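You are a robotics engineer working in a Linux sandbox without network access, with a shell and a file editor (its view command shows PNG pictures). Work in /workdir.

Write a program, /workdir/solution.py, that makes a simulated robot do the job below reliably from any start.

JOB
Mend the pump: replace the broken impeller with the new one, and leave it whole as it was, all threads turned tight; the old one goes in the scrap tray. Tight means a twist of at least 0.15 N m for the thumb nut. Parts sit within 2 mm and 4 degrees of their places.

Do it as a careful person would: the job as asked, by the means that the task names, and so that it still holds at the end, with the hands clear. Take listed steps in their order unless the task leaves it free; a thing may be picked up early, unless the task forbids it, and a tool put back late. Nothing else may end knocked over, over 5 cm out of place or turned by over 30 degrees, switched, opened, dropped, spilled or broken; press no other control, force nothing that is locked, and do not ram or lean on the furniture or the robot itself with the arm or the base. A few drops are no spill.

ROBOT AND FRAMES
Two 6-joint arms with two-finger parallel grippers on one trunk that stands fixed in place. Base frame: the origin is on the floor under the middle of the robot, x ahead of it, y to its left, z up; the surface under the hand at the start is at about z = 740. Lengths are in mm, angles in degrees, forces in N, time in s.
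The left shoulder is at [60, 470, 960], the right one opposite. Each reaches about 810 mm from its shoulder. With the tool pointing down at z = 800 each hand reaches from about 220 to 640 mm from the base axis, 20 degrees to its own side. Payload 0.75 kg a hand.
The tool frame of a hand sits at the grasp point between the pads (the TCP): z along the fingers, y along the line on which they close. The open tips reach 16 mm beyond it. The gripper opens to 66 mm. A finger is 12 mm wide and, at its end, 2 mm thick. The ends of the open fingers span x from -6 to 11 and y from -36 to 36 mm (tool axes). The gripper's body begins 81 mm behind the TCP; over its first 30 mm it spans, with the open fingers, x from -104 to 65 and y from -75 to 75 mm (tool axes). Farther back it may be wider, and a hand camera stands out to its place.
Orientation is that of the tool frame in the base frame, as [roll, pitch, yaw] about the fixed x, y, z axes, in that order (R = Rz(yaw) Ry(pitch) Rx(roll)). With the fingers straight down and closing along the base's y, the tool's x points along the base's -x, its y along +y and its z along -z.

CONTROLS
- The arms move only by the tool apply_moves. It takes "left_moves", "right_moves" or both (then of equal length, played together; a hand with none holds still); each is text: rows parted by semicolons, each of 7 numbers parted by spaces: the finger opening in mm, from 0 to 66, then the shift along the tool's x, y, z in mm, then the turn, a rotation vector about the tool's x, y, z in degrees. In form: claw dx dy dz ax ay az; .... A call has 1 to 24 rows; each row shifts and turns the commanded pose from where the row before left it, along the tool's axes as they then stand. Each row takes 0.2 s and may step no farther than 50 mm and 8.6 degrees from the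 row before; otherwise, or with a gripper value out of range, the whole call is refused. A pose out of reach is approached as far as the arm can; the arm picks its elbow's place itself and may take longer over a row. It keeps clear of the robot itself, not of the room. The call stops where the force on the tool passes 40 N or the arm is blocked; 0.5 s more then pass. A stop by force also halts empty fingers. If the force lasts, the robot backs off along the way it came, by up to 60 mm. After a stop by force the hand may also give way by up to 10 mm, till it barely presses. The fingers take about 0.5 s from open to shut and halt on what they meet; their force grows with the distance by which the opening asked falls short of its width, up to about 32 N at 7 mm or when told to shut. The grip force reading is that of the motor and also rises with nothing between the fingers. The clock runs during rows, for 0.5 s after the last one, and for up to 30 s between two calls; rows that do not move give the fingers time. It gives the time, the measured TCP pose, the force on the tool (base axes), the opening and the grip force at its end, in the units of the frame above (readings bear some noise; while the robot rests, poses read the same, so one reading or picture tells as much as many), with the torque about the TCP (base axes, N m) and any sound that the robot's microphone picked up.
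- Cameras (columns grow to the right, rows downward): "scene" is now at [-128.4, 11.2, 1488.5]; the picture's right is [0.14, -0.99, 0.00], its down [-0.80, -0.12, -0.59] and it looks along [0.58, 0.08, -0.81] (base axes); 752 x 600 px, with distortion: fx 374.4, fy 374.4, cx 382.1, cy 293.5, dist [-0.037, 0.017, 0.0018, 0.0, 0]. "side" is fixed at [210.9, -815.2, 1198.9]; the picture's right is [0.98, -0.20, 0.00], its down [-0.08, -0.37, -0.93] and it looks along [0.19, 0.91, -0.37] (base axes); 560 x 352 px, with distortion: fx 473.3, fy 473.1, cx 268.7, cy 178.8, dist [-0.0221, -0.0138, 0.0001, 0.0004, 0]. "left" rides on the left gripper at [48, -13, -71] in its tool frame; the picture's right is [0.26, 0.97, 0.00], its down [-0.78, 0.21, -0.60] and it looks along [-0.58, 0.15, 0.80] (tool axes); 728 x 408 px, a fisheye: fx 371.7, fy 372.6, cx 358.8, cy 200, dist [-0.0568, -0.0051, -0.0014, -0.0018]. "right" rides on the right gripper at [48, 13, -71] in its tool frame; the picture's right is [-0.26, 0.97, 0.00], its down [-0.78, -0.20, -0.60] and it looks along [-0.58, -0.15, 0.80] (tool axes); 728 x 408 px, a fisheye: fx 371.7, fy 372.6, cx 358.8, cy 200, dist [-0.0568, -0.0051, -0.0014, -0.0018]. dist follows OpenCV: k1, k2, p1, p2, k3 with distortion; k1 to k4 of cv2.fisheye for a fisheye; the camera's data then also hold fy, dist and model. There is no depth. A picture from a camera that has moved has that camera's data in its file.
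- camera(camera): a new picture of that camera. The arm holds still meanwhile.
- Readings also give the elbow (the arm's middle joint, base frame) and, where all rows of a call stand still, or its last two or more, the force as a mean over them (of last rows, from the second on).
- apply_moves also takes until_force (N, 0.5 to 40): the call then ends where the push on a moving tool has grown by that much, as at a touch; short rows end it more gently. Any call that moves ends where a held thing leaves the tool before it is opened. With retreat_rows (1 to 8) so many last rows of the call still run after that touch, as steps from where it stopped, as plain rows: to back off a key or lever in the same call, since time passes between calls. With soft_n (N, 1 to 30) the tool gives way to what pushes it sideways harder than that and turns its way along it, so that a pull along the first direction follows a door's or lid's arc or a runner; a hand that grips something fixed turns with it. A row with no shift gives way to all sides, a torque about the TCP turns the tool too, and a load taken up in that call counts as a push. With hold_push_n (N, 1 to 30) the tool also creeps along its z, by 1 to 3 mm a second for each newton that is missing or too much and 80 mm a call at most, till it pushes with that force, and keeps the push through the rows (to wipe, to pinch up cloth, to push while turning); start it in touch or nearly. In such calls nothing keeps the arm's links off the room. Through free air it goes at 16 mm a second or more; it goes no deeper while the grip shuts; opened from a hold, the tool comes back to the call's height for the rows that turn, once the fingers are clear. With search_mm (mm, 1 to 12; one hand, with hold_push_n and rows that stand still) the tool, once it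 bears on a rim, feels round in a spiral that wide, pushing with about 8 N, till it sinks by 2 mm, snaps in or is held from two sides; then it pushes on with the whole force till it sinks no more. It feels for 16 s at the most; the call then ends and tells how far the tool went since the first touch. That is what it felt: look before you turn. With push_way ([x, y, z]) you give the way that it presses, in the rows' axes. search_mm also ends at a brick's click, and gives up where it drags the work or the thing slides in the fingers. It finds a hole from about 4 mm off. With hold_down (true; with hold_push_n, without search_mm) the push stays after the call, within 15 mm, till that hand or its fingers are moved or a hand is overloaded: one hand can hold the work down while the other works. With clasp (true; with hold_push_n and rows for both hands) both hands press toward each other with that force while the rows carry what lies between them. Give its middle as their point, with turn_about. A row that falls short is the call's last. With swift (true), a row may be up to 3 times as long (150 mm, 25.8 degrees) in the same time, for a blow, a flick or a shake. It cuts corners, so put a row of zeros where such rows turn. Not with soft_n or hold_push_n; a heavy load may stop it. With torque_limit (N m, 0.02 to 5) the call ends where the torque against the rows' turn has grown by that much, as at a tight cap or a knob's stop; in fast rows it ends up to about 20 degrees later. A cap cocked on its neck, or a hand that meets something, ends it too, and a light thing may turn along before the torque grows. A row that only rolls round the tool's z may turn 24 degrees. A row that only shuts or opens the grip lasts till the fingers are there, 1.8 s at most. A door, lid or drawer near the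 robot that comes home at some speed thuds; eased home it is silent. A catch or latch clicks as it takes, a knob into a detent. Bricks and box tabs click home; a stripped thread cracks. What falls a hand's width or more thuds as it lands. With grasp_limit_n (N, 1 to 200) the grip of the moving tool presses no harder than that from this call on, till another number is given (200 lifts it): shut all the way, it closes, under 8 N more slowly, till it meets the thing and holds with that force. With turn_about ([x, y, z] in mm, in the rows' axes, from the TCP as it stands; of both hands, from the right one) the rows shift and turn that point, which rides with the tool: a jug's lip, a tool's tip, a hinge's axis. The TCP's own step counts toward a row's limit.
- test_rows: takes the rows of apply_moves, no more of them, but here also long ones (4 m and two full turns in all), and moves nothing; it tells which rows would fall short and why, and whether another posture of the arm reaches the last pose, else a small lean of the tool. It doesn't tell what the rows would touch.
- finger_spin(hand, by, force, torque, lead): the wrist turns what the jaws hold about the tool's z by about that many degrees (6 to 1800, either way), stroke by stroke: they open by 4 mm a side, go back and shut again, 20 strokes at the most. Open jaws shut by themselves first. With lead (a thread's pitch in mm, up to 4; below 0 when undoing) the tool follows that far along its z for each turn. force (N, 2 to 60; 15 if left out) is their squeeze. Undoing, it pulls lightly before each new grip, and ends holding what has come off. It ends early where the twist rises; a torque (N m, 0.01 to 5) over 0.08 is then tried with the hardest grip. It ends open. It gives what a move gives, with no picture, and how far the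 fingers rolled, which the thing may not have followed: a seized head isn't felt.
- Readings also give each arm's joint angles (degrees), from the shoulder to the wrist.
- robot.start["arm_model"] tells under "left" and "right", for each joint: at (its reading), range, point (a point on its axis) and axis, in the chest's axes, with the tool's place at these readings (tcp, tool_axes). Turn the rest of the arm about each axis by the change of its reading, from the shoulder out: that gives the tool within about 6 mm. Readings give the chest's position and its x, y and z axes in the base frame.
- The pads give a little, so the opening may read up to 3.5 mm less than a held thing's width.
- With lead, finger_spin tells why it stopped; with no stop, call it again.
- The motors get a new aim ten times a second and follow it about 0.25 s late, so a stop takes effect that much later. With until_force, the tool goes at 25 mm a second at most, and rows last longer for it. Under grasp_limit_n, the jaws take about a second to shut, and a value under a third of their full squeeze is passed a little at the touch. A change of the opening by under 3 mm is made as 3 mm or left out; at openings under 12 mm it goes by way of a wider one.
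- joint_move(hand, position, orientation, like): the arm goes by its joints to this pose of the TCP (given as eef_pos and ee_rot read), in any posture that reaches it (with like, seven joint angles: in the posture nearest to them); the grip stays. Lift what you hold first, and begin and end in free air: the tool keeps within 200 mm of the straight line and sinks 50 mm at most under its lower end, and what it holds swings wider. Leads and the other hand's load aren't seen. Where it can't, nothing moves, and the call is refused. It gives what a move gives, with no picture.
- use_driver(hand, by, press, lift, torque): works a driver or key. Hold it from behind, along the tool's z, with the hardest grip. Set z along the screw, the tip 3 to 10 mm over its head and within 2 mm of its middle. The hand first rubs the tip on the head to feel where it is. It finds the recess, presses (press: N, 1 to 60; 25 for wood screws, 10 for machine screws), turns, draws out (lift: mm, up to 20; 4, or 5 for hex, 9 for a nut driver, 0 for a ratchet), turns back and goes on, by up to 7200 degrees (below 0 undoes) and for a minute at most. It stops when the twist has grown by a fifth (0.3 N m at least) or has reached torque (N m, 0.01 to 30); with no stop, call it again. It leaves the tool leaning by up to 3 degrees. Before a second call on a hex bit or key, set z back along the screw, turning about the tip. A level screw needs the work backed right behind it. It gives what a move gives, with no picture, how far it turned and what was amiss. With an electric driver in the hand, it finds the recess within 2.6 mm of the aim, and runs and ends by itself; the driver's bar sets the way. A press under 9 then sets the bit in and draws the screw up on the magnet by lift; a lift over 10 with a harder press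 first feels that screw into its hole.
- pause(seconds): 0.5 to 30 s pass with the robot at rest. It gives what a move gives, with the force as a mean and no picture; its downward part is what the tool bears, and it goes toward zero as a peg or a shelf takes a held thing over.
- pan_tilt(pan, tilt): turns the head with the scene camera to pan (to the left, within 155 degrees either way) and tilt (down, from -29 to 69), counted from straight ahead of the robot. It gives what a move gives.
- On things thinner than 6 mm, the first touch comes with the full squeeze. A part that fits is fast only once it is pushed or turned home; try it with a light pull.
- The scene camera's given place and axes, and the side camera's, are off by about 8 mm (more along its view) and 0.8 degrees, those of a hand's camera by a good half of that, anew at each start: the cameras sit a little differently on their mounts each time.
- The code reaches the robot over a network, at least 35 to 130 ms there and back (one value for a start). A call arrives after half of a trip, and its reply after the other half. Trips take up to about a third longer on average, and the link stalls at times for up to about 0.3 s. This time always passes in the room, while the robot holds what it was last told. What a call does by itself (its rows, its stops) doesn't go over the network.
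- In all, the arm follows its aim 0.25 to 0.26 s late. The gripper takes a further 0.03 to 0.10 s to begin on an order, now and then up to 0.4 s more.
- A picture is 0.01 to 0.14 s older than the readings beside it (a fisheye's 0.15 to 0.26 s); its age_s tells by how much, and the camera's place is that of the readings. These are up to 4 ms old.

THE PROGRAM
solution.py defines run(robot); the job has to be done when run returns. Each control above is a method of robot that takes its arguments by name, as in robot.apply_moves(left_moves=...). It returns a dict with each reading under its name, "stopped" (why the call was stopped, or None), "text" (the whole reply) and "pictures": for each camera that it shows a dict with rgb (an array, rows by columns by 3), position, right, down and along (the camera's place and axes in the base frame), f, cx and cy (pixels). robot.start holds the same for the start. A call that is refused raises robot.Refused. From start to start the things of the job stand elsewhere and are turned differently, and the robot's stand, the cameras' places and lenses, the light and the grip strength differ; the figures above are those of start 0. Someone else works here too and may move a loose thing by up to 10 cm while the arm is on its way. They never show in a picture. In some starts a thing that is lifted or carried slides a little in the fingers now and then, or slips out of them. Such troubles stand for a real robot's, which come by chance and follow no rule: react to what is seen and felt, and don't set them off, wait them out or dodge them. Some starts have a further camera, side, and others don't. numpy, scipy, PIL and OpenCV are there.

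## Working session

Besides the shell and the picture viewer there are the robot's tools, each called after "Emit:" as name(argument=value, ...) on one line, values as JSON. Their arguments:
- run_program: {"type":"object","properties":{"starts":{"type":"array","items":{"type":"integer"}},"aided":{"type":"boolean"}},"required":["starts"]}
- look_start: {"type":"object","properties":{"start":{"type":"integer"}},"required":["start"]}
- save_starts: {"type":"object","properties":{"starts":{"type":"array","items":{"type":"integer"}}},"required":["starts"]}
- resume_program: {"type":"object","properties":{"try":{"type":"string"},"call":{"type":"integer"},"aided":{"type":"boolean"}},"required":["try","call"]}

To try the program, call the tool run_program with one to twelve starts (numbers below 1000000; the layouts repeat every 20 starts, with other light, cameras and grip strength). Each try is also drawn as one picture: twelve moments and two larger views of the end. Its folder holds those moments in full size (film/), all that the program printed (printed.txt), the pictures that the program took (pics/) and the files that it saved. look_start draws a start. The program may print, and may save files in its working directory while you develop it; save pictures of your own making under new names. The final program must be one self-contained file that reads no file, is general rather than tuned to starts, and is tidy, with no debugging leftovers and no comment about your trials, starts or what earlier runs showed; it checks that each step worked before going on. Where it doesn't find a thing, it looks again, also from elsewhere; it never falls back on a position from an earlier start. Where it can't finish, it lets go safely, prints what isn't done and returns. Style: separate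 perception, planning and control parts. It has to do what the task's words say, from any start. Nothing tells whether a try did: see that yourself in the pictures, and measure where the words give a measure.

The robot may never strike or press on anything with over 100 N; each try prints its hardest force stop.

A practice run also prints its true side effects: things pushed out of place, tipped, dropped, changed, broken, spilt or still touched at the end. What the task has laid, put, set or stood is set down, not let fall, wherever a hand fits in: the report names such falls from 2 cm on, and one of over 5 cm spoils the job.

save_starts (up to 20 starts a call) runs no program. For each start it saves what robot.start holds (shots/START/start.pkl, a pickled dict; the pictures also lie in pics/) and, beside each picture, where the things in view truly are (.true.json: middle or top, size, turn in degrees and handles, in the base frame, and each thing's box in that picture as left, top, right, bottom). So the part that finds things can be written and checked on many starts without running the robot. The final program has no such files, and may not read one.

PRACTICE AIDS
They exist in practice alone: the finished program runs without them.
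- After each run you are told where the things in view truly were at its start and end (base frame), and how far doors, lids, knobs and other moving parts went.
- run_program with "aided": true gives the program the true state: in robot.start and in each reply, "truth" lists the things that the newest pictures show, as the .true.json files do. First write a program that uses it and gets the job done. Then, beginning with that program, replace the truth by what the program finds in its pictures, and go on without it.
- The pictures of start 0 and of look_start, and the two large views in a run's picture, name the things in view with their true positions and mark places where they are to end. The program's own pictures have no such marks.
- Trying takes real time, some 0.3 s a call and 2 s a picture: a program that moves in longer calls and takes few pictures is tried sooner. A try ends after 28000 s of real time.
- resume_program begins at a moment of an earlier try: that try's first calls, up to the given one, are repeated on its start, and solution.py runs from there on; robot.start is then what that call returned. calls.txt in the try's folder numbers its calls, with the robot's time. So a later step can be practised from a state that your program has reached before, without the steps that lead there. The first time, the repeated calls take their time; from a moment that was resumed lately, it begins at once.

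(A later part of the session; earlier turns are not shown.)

```bash
cd /workdir && for f in build.py b.sh o.sh dbg.py e1.py stage.py e5.py e6.py e7.py e8.py lib.py logwrap.py load.py mont.py; do echo "#### $f"; cat dev/$f; done; ls src runs ckpt
```

```text
#### build.py
import sys,glob
s=''.join(open(f).read() for f in sorted(glob.glob('/workdir/src/*.py')))
for f in sys.argv[1:]: s+='\n\n'+open(f).read()
open('/workdir/solution.py','w').write(s.rstrip('\n')+'\n')
#### b.sh
#!/bin/bash
cd /workdir; python3 dev/build.py dev/dbg.py dev/e1.py dev/stage.py $(for n in "$@"; do echo dev/$n.py; done) dev/logwrap.py && python3 -m py_compile solution.py
#### o.sh
#!/bin/bash
cd /workdir; d=$(ls -d runs/* | tail -1); echo $d; cut -c1-${1:-260} $d/dev.txt
#### dbg.py
np.set_printoptions(precision=2, suppress=True, linewidth=200)
_out = open('dev.txt', 'w')
def say(*a):
    print(*[('%.2f' % x if isinstance(x, float) else x) for x in a], file=_out, flush=True)
def overlay(view, items, name=None, sc=2):
    im = cv2.resize(view.rgb[:, :, ::-1], None, fx=sc, fy=sc, interpolation=cv2.INTER_CUBIC)
    for c in cv2.findContours(cv2.resize(view.blind, None, fx=sc, fy=sc), cv2.RETR_LIST, cv2.CHAIN_APPROX_NONE)[0]:
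        cv2.polylines(im, [c], True, (255, 0, 255), 1)
    for k, (shape, frame) in enumerate(items):
        P, px, n = view.outline(shape, frame)
        for p in px[view.shows(px)]:
            q = (p + .5) * sc - .5
            cv2.circle(im, (int(q[0] * 16), int(q[1] * 16)), 16, [(0, 255, 0), (255, 255, 0), (0, 255, 255)][k % 3], -1, cv2.LINE_AA, 4)
    if name: cv2.imwrite(name + '.jpg', im, [cv2.IMWRITE_JPEG_QUALITY, 92])
    return im
def truth(r, name): return [t for t in r['truth'] if t['name'] == name and 'centre' in t]
def brief(r):
    return '; '.join(l for l in r['text'].split('\n') if not any(w in l for w in ('joint angles', 'elbow', 'chest', 'head pan', 'left_', 'right_', 'joints allow')))
def state(arm, tag=''):
    say(tag, 'p', arm.tool[:3, 3], 'F', arm.force, 'Tq', arm.torque, 'gap', arm.gap, 'gf', arm.reply[arm.side + '_finger_force'], brief(arm.reply))
#### e1.py
def whole(nuts=(0, 1, 2), cover=True):
    s = MOTOR.plus(COVER, shift(0, 0, FLANGE)) if cover else MOTOR
    for k in nuts: s = s.plus(NUT, shift(*(STUDS[k] + (0, 0, NUT_SEAT))))
    return s
def setup(robot):
    L, R = Arm(robot, 'left'), Arm(robot, 'right')
    m = truth(robot.start, 'pump motor')[0]
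    cal = Calibration([L, R], upright(m['centre'][0], m['centre'][1], TABLE, m['yaw']))
    for a in (L, R):
        a.move(pose(tool_axes(0), (350, a.sign * 330, 1000)), rest=2); say('calib', a.calibrate(), step_of(inv(a.given_mount) @ a.mount))
    return L, R, cal
_n = [0]
def sight(arm, cal, shape, save=True):
    v = arm.look(); f = locate(v, shape, cal.pump, camera_doubt(v, cal.pump, 6, 2.5) + doubt_of(1, 1, .1, 1), 0.6)
    _n[0] += 1
    if save: overlay(v, [(shape, f.frame)], 'ov%02d' % _n[0])
    d = step_of(inv(cal.pump) @ f.frame)
    if f.good(0.4): cal.learn(arm, v, f)
    say('sight', _n[0], f.share, f.count, 'innov', d, 'after', step_of(inv(cal.pump) @ f.frame), 'off', arm.offsets)
    return v, f
def things(robot, arm, names=('thumb nut', 'pump motor')):
    r = robot.camera(camera='scene')
    say('   truth', [(t['name'][-6:], t['centre'], t['yaw'], t['tilt']) for n in names for t in truth(r, n)])
def run(robot):
    L, R, cal = setup(robot); A = R
    p = cal.pump[:3, 3]; az = bearing(p - A.shoulder)
    for back, z, dy in ((60, 950, 0), (50, 900, 50), (50, 900, -50)):
        A.move(pose(tool_axes(az + dy), p - polar(back, az + dy) + (0, 0, z - TABLE)), rest=2); sight(A, cal, whole())
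    k = 2
    at = lambda f, h: f @ pose(inv(f[:3, :3]) @ f[:3, :3] @ about_z(-cal.place[2]) @ tool_axes(az), STUDS[k] + (0, 0, h))
    A.move(at(cal.pump, 140), claw=40, rest=2); say('settle', A.settle(at(cal.pump, 140)))
    v, f = sight(A, cal, whole())
    A.move(at(f.frame, 115), pace=12, rest=2); say('settle', A.settle(at(f.frame, 115)))
    v, f = sight(A, cal, whole()); say('rel', step_of(inv(at(f.frame, 115)) @ A.tool))
    say('settle', A.settle(at(f.frame, 115))); state(A, 'before')
    A.grip(0, grasp_limit_n=20); state(A, 'shut'); A.look()
    for i in range(6):
        A.take_readings(robot.finger_spin(hand=A.side, by=-360, force=20, lead=-1.0)); state(A, 'spin'); things(robot, A); A.look()
#### stage.py
import pickle, glob, os, types
def _key(r): return '%.1f_%.0f' % (r['time'], r['left_eef_pos'][2] + r['right_eef_pos'][2])
def _dump(S, name):
    d = {}
    for k, v in vars(S).items():
        if isinstance(v, Arm): d[k] = ('arm', {a: b for a, b in vars(v).items() if a not in ('robot', 'reply')})
        elif isinstance(v, Calibration): d[k] = ('cal', {a: b for a, b in vars(v).items() if a != 'arms'})
        elif k != 'robot': d[k] = ('val', v)
    return d
def stages(robot, *fs):
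    S = types.SimpleNamespace(robot=robot); fs = list(fs)
    if robot.start['time'] > 0:
        name, d = pickle.load(open(max([f for f in glob.glob('/workdir/ckpt/*') if abs(float(os.path.basename(f).split('_')[0]) - robot.start['time']) < 2.5], key=os.path.getmtime), 'rb'))
        for k, (t, v) in d.items():
            o = v if t == 'val' else object.__new__(Arm if t == 'arm' else Calibration)
            if t != 'val': vars(o).update(v)
            if t == 'arm': o.robot = robot; o.take_readings(robot.start)
            setattr(S, k, o)
        S.cal.arms = [S.L, S.R]
        names = [f.__name__ for f in fs]
        if name in names: fs = fs[names.index(name) + 1:]
    base = getattr(S, 'calls', 0)
    for f in fs:
        say('==', f.__name__); f(S)
        r = robot.pause(seconds=0.5); S.L.take_readings(r); S.R.take_readings(r)
        S.calls = base + len(robot.log) - 1
        pickle.dump((f.__name__, _dump(S, f.__name__)), open('/workdir/ckpt/' + _key(r), 'wb'))
        say('CHECKPOINT', f.__name__, 'calls', S.calls, 'time', r['time'])
def peek(S, names=('thumb nut', 'pump motor'), cam=None):
    r = S.robot.camera(camera=cam or S.A.side)
    say('    truth', [(t['name'].split()[-1][:3], [int(c) for c in t['centre']], t['yaw'], t['tilt']) for n in names for t in truth(r, n)])
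    return r
def roll(A, angle, claw, rise=0.0, pre=1, post=1, rate=23.9, **kw):
    n = int(np.ceil(abs(angle) / rate)); z = [claw, 0, 0, 0, 0, 0, 0]
    return A.play([z] * pre + [[claw, 0, 0, -rise / n, 0, 0, angle / n]] * n + [z] * post, **kw)
def over(f, p, heading, lean=0):
    return pose(tool_axes(heading, lean), carry(f, p))
#### e5.py
def s_setup(S):
    S.L, S.R, S.cal = setup(S.robot); A = S.A = S.R; cal = S.cal
    p = cal.pump[:3, 3]; az = bearing(p - A.shoulder)
    for back, z, dy in ((60, 950, 0), (50, 900, 50), (50, 900, -50)):
        A.move(pose(tool_axes(az + dy), p - polar(back, az + dy) + (0, 0, z - TABLE)), rest=2); sight(A, cal, whole(), False)
    del S.A
def undo(S, A, k, nuts, spot):
    cal = S.cal; S.A = A
    az = bearing(carry(cal.pump, STUDS[k]) - A.shoulder); rad = bearing(carry(cal.pump, STUDS[k]) - cal.pump[:3, 3])
    h = az + (rad - az + 90) % 180 - 90
    A.move(shift(0, 0, 40) @ A.tool); A.move(over(cal.pump, STUDS[k] + (0, 0, 145), h), claw=36, rest=2)
    v, f = sight(A, cal, whole(nuts), False)
    T = over(f.frame, STUDS[k] + (0, 0, 116), h)
    say('settle', A.settle(T), 'lag', A.lag); A.relax()
    roll(A, -wrap(A.joints[5] - 160) % 360 if False else 160 - A.joints[5], 34)
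    for i in range(8):
        roll(A, -320, 0, rise=0.7, grasp_limit_n=20); state(A, 'turned %d' % i)
        if i < 7: roll(A, 320, 34)
    peek(S)
    roll(A, -A.joints[5], 34); A.grip(0)
    up = A.tool
    A.move(shift(0, 0, 16) @ up, pace=4); state(A, 'lift'); A.move(shift(0, 0, 50) @ up, pace=15, rest=2); peek(S)
    G = pose(tool_axes(bearing(np.array(spot) - A.shoulder[:2])), (*spot, TABLE + 41))
    A.move(shift(0, 0, 120) @ G, pace=25); A.move(shift(0, 0, 12) @ G, pace=20, rest=2); state(A, 'hover'); peek(S)
    A.play([[0] * 7] * 8, hold_push_n=2); state(A, 'down'); say(A.reply['text'][-300:]); say('aim', A.aim[:3, 3], 'read', A.read[:3, 3]); peek(S)
    A.grip(40); state(A, 'open'); A.send([shift(0, 0, 30) @ A.aim], pace=10); state(A, 'up30'); say('aim', A.aim[:3, 3], 'read', A.read[:3, 3]); peek(S)
    del S.A
def s_nut2(S): undo(S, S.R, 2, (0, 1, 2), (330, -170))
def run(robot): stages(robot, s_setup, s_nut2)
#### e6.py
def in_hand(A, shape, guess, doubt, name=None):
    v = A.look(); f = locate(v, shape, A.tool @ guess, doubt)
    if name: overlay(v, [(shape, f.frame)], name)
    say('in hand', f.share, f.count, step_of(inv(A.tool @ guess) @ f.frame), 'sd', np.sqrt(np.diag(f.spread)))
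    return inv(A.tool) @ f.frame
def s_pick(S):
    A = S.R; S.A = A; N = upright(330, -171, TABLE); h = bearing(N[:3, 3] - A.shoulder)
    A.move(over(N, (0, 0, 75), h), claw=40, rest=2)
    v = A.look(); f = locate(v, NUT, N, doubt_of(4, 1.5, .7, .01)); say('nut', f.share, f.count, step_of(f.frame)); overlay(v, [(NUT, f.frame)], 'a')
    N = upright(*f.frame[:2, 3], TABLE); G = over(N, (0, 0, 42), h); say('settle', A.settle(G)); A.relax()
    A.grip(0, grasp_limit_n=20); state(A, 'grip'); held = inv(A.tool) @ N
    A.move(shift(0, 0, 130) @ G, pace=20, rest=2)
    S.held = in_hand(A, NUT, held, doubt_of(2, 2, 3, .01), 'b'); peek(S); say('tool', step_of(A.tool), 'nut', step_of(A.tool @ S.held))
    del S.A
def s_try(S):
    A = S.A = S.R; cal = S.cal; k = 2
    az = bearing(carry(cal.pump, STUDS[k]) - A.shoulder); rad = bearing(carry(cal.pump, STUDS[k]) - cal.pump[:3, 3]); h = az + (rad - az + 90) % 180 - 90
    def goal(f, z, off=(0, 0)):
        T = over(f, STUDS[k] + (0, 0, z), h); foot = carry(T, S.held[:3, 3])
        return shift(*(T[:3, 3] - foot + (*off, 0))) @ T
    A.move(goal(cal.pump, 125), rest=2)
    v = A.look(); v.cover_up([carry(inv(A.mount) @ S.held, [polar(12, a, z) for a in range(0, 360, 30) for z in (0, 36)])])
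    f = locate(v, whole((0, 1)), cal.pump, camera_doubt(v, cal.pump, 2, 1) + doubt_of(1, 1, .1, 1)); say('pump', f.share, f.count, step_of(inv(cal.pump) @ f.frame)); overlay(v, [(whole((0, 1)), f.frame)], 'c')
    for off in ((0, 0),):
        e = A.settle(goal(f.frame, 94, off)); 
        zs = []
        for z in (88, 82, 77):
            A.move(goal(f.frame, z, off), pace=2); zs.append(carry(inv(f.frame) @ A.tool, S.held[:3, 3]) - STUDS[k])
        say('off', off, 'e', e, 'feet', *zs, 'F', A.force); peek(S)
        
        S.once = 1
    del S.A
def run(robot): stages(robot, s_setup, s_nut2, s_pick, s_try)
#### e7.py
def s_screw(S):
    A = S.A = S.R; cal = S.cal; k = 2
    A.relax(); A.grip(36); peek(S); A.move(shift(0, 0, 25) @ A.tool, pace=10, rest=2)
    v, f = sight(A, cal, whole((0, 1)), False)
    az = bearing(carry(cal.pump, STUDS[k]) - A.shoulder); rad = bearing(carry(cal.pump, STUDS[k]) - cal.pump[:3, 3]); h = az + (rad - az + 90) % 180 - 90
    say('settle', A.settle(over(f.frame, STUDS[k] + (0, 0, 119), h))); A.relax()
    roll(A, -160 - A.joints[5], 34)
    for i in range(6):
        roll(A, 320, 0, rise=-0.7, grasp_limit_n=12); state(A, 'turned %d' % i); peek(S)
        roll(A, -320, 34)
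    del S.A
def s_tight(S):
    A = S.A = S.R
    def tq(tag):
        t = [A.torque[2]] + [A.take_readings(S.robot.pause(seconds=0.5))[A.side + '_torque'][2] for _ in range(3)]
        say(tag, 'j5 %.1f' % A.joints[5], 'aim %.1f' % backward(A.aim, A.shoulder)[5], 'tq', np.array(t), 'gap', A.gap); peek(S)
    A.grip(0, grasp_limit_n=18); state(A, 'grip')
    roll(A, 100, 0, pre=0, torque_limit=0.08); state(A, 'free'); tq('free')
    roll(A, 220, 0, pre=0, torque_limit=0.08); state(A, 'seat'); tq('seat')
    A.grip(34); A.grip(0, grasp_limit_n=200); state(A, 'hard'); tq('hard')
    for i in range(6):
        roll(A, 1.0, 0, pre=0, post=0); tq('step')
    roll(A, 15, 0, pre=0, post=0, rate=1.5, torque_limit=0.3); state(A, 'slow'); tq('slow')
    A.grip(34); roll(A, -20, 34); A.grip(0); tq('regrip')
    for i in range(8):
        roll(A, -1.0, 0, pre=0, post=0); tq('undo')
    del S.A
def run(robot): stages(robot, s_setup, s_nut2, s_pick, s_try, s_screw, s_tight)
#### e8.py
def undo(S, A, k, nuts, spot):
    cal = S.cal; S.A = A
    az = bearing(carry(cal.pump, STUDS[k]) - A.shoulder); rad = bearing(carry(cal.pump, STUDS[k]) - cal.pump[:3, 3])
    h = az + (rad - az + 90) % 180 - 90
    A.move(pose(A.tool[:3, :3], (*A.tool[:2, 3], 900))); A.move(over(cal.pump, STUDS[k] + (0, 0, 150), h), claw=36, rest=2)
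    v, f = sight(A, cal, whole(nuts), False)
    T = over(f.frame, STUDS[k] + (0, 0, 116), h)
    say('settle', A.settle(T), 'lag', A.lag); A.relax(); j = A.joints[5]
    roll(A, 160 - j, 34)
    for i in range(8):
        roll(A, -320, 0, rise=0.6, grasp_limit_n=20); state(A, 'turned %d' % i)
        if i < 7: roll(A, 320, 34)
    roll(A, j - A.joints[5], 34); A.grip(0)
    up = A.tool
    A.move(shift(0, 0, 16) @ up, pace=4); state(A, 'lift'); A.move(shift(0, 0, 60) @ up, pace=15, rest=2)
    held = in_hand(A, NUT, inv(up) @ upright(*up[:2, 3], TABLE + 78.5), doubt_of(2, 3, 3, .01))
    G = pose(tool_axes(bearing(np.array(spot) - A.shoulder[:2])), (*spot, TABLE + held[2, 3]))
    A.move(pose(G[:3, :3], (*spot, 915)), pace=25); A.move(shift(0, 0, 10) @ G, pace=20); A.move(shift(0, 0, -2) @ G, pace=3); state(A, 'down'); A.relax()
    A.grip(44); A.move(shift(0, 0, 30) @ A.tool, pace=10); peek(S)
    del S.A
def s_nut01(S):
    undo(S, S.R, 0, (0, 1), (330, -240)); undo(S, S.R, 1, (1,), (330, -310))
def s_cover(S):
    A = S.A = S.R; cal = S.cal; h = bearing(cal.pump[:3, 3] - A.shoulder); names = ('pump cover', 'pump motor', 'broken impeller')
    A.move(pose(A.tool[:3, :3], (*A.tool[:2, 3], 920)))
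    for dy, back, z in ((70, 40, 170), (-70, 40, 170), (0, 0, 165)):
        A.move(shift(*-polar(back, h + dy)) @ over(cal.pump, (0, 0, z), h + dy), claw=60, rest=2); v, f = sight(A, cal, whole(()), False)
    say('settle', A.settle(over(f.frame, (0, 0, 126), h))); A.relax(); A.grip(0, grasp_limit_n=25); state(A, 'grip'); up = A.tool; A.look()
    for dz in (4, 8, 14, 24, 34):
        A.move(shift(0, 0, dz) @ up, pace=3, rest=2); state(A, 'lift'); peek(S, names)
    A.move(shift(0, 0, 70) @ up, pace=15, rest=2); state(A, 'up'); peek(S, names)
    G = pose(tool_axes(50), (400, -130, TABLE + up[2, 3] - TABLE - FLANGE))
    G = pose(tool_axes(50), (410, -135, up[2, 3] - FLANGE))
    A.move(pose(G[:3, :3], (*G[:2, 3], 930)), pace=25); A.move(shift(0, 0, 15) @ G, pace=15, rest=2); peek(S, names)
    for dz in (6, 0, -5):
        A.move(shift(0, 0, dz) @ G, pace=3, rest=2); state(A, 'down'); peek(S, names)
    A.relax(); A.grip(60); A.move(shift(0, 0, 60) @ A.tool, pace=10); peek(S, names)
    del S.A
def s_views(S):
    A = S.A = S.R; cal = S.cal; names = ('pump cover', 'pump motor', 'broken impeller')
    A.move(pose(A.tool[:3, :3], (*A.tool[:2, 3], 900)), claw=66)
    for p, z0 in ((cal.pump[:3, 3], 865), (np.array([410, -135, 740]), 830)):
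        h = bearing(p - A.shoulder)
        A.move(pose(tool_axes(h), (*p[:2], 905)))
        for dy, back, z, lean in ((0, 0, 0, 0), (0, 30, 30, 0), (0, 50, 10, 25), (60, 20, 10, 0), (120, 20, 10, 0), (60, 20, 50, 0), (-60, 20, 10, 0), (-120, 20, 10, 0), (-160, 20, 40, 0)):
            A.move(pose(tool_axes(h + dy, lean), (*(p - polar(back, h + dy))[:2], z0 + z)), rest=2); A.look()
        A.move(pose(tool_axes(h - 60), (*p[:2], 905)))
    del S.A
def run(robot): stages(robot, s_setup, s_nut2, s_nut01, s_cover, s_views)
#### lib.py
import glob,pickle,json,sys,os
sys.path.insert(0,'/workdir/dev')
exec(''.join(open(f).read() for f in sorted(glob.glob('/workdir/src/*.py'))))
from load import *
np.set_printoptions(precision=2, suppress=True, linewidth=200)
def shot(n):
    s=pickle.load(open(f'/workdir/shots/{n}/start.pkl','rb')); t={}
    for f in glob.glob(f'/workdir/shots/{n}/pics/*.true.json'):
        for q in json.load(open(f))['things']:
            if 'centre' in q and not any(o['centre']==q['centre'] for o in t.get(q['name'],[])): t.setdefault(q['name'],[]).append(q)
    return s,t
def overlay(view, items, sc=2):
    im = cv2.resize(view.rgb[:, :, ::-1], None, fx=sc, fy=sc, interpolation=cv2.INTER_CUBIC)
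    for k, (shape, frame) in enumerate(items):
        P, px, n = view.outline(shape, frame)
        for p in px[view.shows(px)]:
            q = (p + .5) * sc - .5
            cv2.circle(im, (int(q[0] * 16), int(q[1] * 16)), 16, [(0, 255, 0), (255, 255, 0), (0, 255, 255)][k % 3], -1, cv2.LINE_AA, 4)
    return im
#### logwrap.py


import pickle as _pk, traceback as _tb
class _Log:
    def __init__(s, robot):
        s._r = robot; s.start = robot.start; s.Refused = robot.Refused; s.tag = None
        s.log = [('start', {}, s._slim(robot.start), None)]
    def _slim(s, r):
        o = {k: v for k, v in r.items() if k != 'pictures'}
        o['pictures'] = {c: {k: v for k, v in p.items() if k != 'rgb'} for c, p in r.get('pictures', {}).items()}
        return o
    def __getattr__(s, name):
        f = getattr(s._r, name)
        def g(**kw):
            r = f(**kw); s.log.append((name, kw, s._slim(r), s.tag)); return r
        return g
_run = run
def run(robot):
    w = _Log(robot)
    try:
        _run(w)
    except Exception:
        print(_tb.format_exc())
    finally:
        _pk.dump(w.log, open('log.pkl', 'wb'))
#### load.py
import pickle,glob,cv2,os
def load(run):
    """list of (name, kwargs, reply, tag); pictures get their rgb lazily through 'file'"""
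    run=run if os.path.isdir(run) else sorted(glob.glob(f'/workdir/runs/{run}*'))[-1]
    log=pickle.load(open(glob.glob(run+'/**/log.pkl',recursive=True)[0],'rb'))
    files={}
    for f in sorted(glob.glob(run+'/pics/*.png'),key=lambda f:int(os.path.basename(f).split('_')[0])):
        files.setdefault(os.path.basename(f)[:-4].split('_',1)[1],[]).append(f)
    need={}
    for e in log:
        for c,p in e[2]['pictures'].items(): need.setdefault(c,[]).append(p)
    for c,ps in need.items():
        for p,f in zip(ps[::-1],files.get(c,[])[::-1]): p['file']=f
    return log
def pic(p):
    q=dict(p); q['rgb']=cv2.imread(p['file'])[:,:,::-1].copy(); return q
#### mont.py
import sys,cv2,numpy as np,os
# usage: mont.py out cols scale file[:x0,y0,x1,y1] ...
out=sys.argv[1]; cols=int(sys.argv[2]); sc=float(sys.argv[3]); ims=[]
for a in sys.argv[4:]:
    f,*c=a.split(':'); im=cv2.imread(f)
    if c: x0,y0,x1,y1=map(int,c[0].split(',')); im=im[y0:y1,x0:x1]
    im=cv2.resize(im,None,fx=sc,fy=sc,interpolation=cv2.INTER_CUBIC if sc>=1 else cv2.INTER_AREA)
    cv2.putText(im,os.path.basename(f)[:-4],(4,14),0,0.45,(0,255,255),1); ims.append(im)
h=max(i.shape[0] for i in ims); w=max(i.shape[1] for i in ims)
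ims=[np.pad(i,((0,h-i.shape[0]),(0,w-i.shape[1]),(0,0))) for i in ims]
while len(ims)%cols: ims.append(np.zeros_like(ims[0]))
cv2.imwrite(out,np.vstack([np.hstack(ims[k:k+cols]) for k in range(0,len(ims),cols)]))
ckpt:
118.40_351.3_-177.8
134.3_1913
143.5_1863
18.10_351.2_-9.3
210.2_1856
254.1_1854
256.9_1866
304.6_1856
320.4_1810
373.6_1857
430.1_1905

runs:
002_start0
003_start0
003_start1
003_start8
004_start0
005_start0
006_start0
007_start0
007_start1
008_start0
009_start0
010_start0
011_start0
012_start0
013_start0
014_start0
015_start0
016_start0
017_start0

src:
10_geometry.py
20_shapes.py
30_vision.py
50_arm.py
```

```bash
cd /workdir && cat dev/pumpfit.py; ls runs/017_start0/pics | tail -80 | tr '\n' ' '
```

```text
import sys; sys.path.insert(0,'/workdir/dev')
from vis0 import *; from load import *
from scipy.optimize import least_squares
STUDS=[(52*np.cos(np.radians(a)),52*np.sin(np.radians(a))) for a in (90,205,335)]
par=dict(px=75,py=65,ph=8,pr=8,pox=0,poy=0,to=17,ti=14,tz=123,br=35,bz=98,nr=11.5,sr=6,fr=8,fz=75,kz=97,kr=11.8)
def plate(p,z):
    a,b,r=p['px'],p['py'],p['pr']; out=[line((a,-b+r,z),(a,b-r,z),25),line((a-r,b,z),(-a+r,b,z),25),line((-a,b-r,z),(-a,-b+r,z),25),line((-a+r,-b,z),(a-r,-b,z),25)]
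    for k,(sx,sy) in enumerate([(1,1),(-1,1),(-1,-1),(1,-1)]):
        P,D=circle(sx*(a-r),sy*(b-r),z,r,16); out.append((P[4*k+1:4*k+4],D[4*k+1:4*k+4]))
    return np.vstack([o[0] for o in out])+(p['pox'],p['poy'],0),np.vstack([o[1] for o in out])
def make(p):
    def model(eye):
        c=[plate(p,p['ph']),circle(0,0,p['tz'],p['to'],50),circle(0,0,p['tz'],p['ti'],40),circle(0,0,p['bz'],p['br'],80),sides(0,0,p['to'],104,121,eye)]
        sol=[(0,0,p['to'],90,p['tz']),(0,0,p['br']-1,60,p['bz']),(0,0,40,55,72),(0,0,38,0,60)]
        for x,y in STUDS:
            c+=[circle(x,y,109,p['nr'],30),sides(x,y,p['sr'],78,94,eye,4),circle(x,y,p['fz'],p['fr'],16),sides(x,y,p['kr'],99,108,eye,3)]
            sol+=[(x,y,11.5,p['kz'],109),(x,y,p['sr'],73,100),(x,y,9,62,73)]
        P=np.vstack([k[0] for k in c]); D=np.vstack([k[1] for k in c])
        return P,D,~hidden(P,eye,sol)
    return model
def pumpT(truth):
    nuts=np.array([t['centre'][:2] for t in truth if t['name']=='thumb nut']); m=[t for t in truth if t['name']=='pump motor'][0]
    f=lambda x:np.r_[np.min(np.linalg.norm(apply(pose(turn([0,0,x[2]]),(x[0],x[1],0)),np.c_[STUDS,[0,0,0]])[None,:,:2]-nuts[:,None],axis=2),1),x[:2]-m['centre'][:2],x[2]-m['yaw']]
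    x=least_squares(f,[m['centre'][0]+.1,m['centre'][1]+.1,m['yaw']+.1]).x
    return pose(turn([0,0,x[2]]),(x[0],x[1],740))
def bundle(items,par,make,keys,rng=3):
    obs=[]
    for v,T in items:
        eye=inv(T)[:3,3]; P,D,ok=make(par)(eye); px,nrm=normals(v,T,P,D); ok&=inside(v,px); d,good=seek(v,px[ok],nrm[ok],rng)
        J=[((v.project(apply(nudge(T,e*1e-2),P[ok]))-px[ok])*nrm[ok]).sum(1)*100 for e in np.eye(6)]
        K=[((v.project(apply(T,make({**par,k:par[k]+.01})(eye)[0][ok]))-px[ok])*nrm[ok]).sum(1)*100 for k in keys]
        obs.append((np.stack(J,1),np.stack(K,1),d,good))
    n=len(keys); A=np.zeros((sum(len(o[2]) for o in obs),n+6*len(obs))); i=0
    for k,(J,K,d,g) in enumerate(obs): A[i:i+len(d),:n]=K; A[i:i+len(d),n+6*k:n+6*k+6]=J; i+=len(d)
    d=np.concatenate([o[2] for o in obs]); g=np.concatenate([o[3] for o in obs]); x=np.zeros(A.shape[1])
    for _ in range(5):
        w=g/(1+((d-A@x)/(rng/3))**2)**2; x=np.linalg.solve((A.T*w)@A+.05*np.eye(len(x)),(A.T*w)@d)
    for k,dx in zip(keys,x): par[k]+=dx
    return [(v,nudge(T,x[n+6*k:n+6*k+6])) for k,(v,T) in enumerate(items)]
if __name__=='__main__':
    log=load('003_start0'); W=pumpT(log[0][2]['truth']); print(W)
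    views=[View(pic(e[2]['pictures'][c])) for e in log[1:] for c in ('right','left') if c in e[2]['pictures']]
    items=[]
    for v in views[7:19]+views[26:]:
        darkmask(v); T0=inv(v.T)@W; T=search(v,make(par),T0); T,q,n=fit(v,make(par),T); E=W@inv(T)
        print('%.2f'%q,n,E[:3,3]-v.T[:3,3],Rot.from_matrix(E[:3,:3]@v.T[:3,:3].T).as_rotvec(degrees=True)); items.append((v,T,q))
    its=[(v,T) for v,T,q in items if q>0.3]
    for r in (5,4,4,3,3,2,2,2): its=bundle(its,par,make,[k for k in par if k not in('kz','tz')],r)
    print({k:round(float(x),2) for k,x in par.items()})
    cv2.imwrite('view/a.png',np.vstack([np.hstack([draw(*its[k][:1],make(par),its[k][1])[:600,300:1100] for k in ks]) for ks in ((0,3),(9,10))]))
079_right.json 079_right.png 116_right.json 116_right.png 124_right.json 124_right.png 127_right.json 127_right.png 167_right.json 167_right.png 175_right.json 175_right.png 179_right.json 179_right.png 181_right.json 181_right.png 184_right.json 184_right.png 195_right.json 195_right.png 197_right.json 197_right.png 199_right.json 199_right.png 202_right.json 202_right.png 204_right.json 204_right.png 206_right.json 206_right.png 208_right.json 208_right.png 211_right.json 211_right.png 213_right.json 213_right.png 215_right.json 215_right.png 218_right.json 218_right.png 222_right.json 222_right.png 227_right.json 227_right.png 229_right.json 229_right.png 231_right.json 231_right.png 233_right.json 233_right.png 235_right.json 235_right.png 238_right.json 238_right.png 240_right.json 240_right.png 242_right.json 242_right.png 244_right.json 244_right.png 248_right.json 248_right.png 250_right.json 250_right.png 252_right.json 252_right.png 255_right.json 255_right.png 257_right.json 257_right.png 259_right.json 259_right.png 261_right.json 261_right.png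 263_right.json 263_right.png 265_right.json 265_right.png 
```

```bash
cd /workdir && P=runs/017_start0/pics; python3 dev/mont.py view/a.png 3 1.4 $(for n in 227 229 231 233 235 238 240 242 244; do echo $P/${n}_right.png:180,20,560,340; done); python3 dev/mont.py view/b.png 3 1.4 $(for n in 248 250 252 255 257 259 261 263 265; do echo $P/${n}_right.png:180,20,560,340; done)
```

```text
(no output)
```

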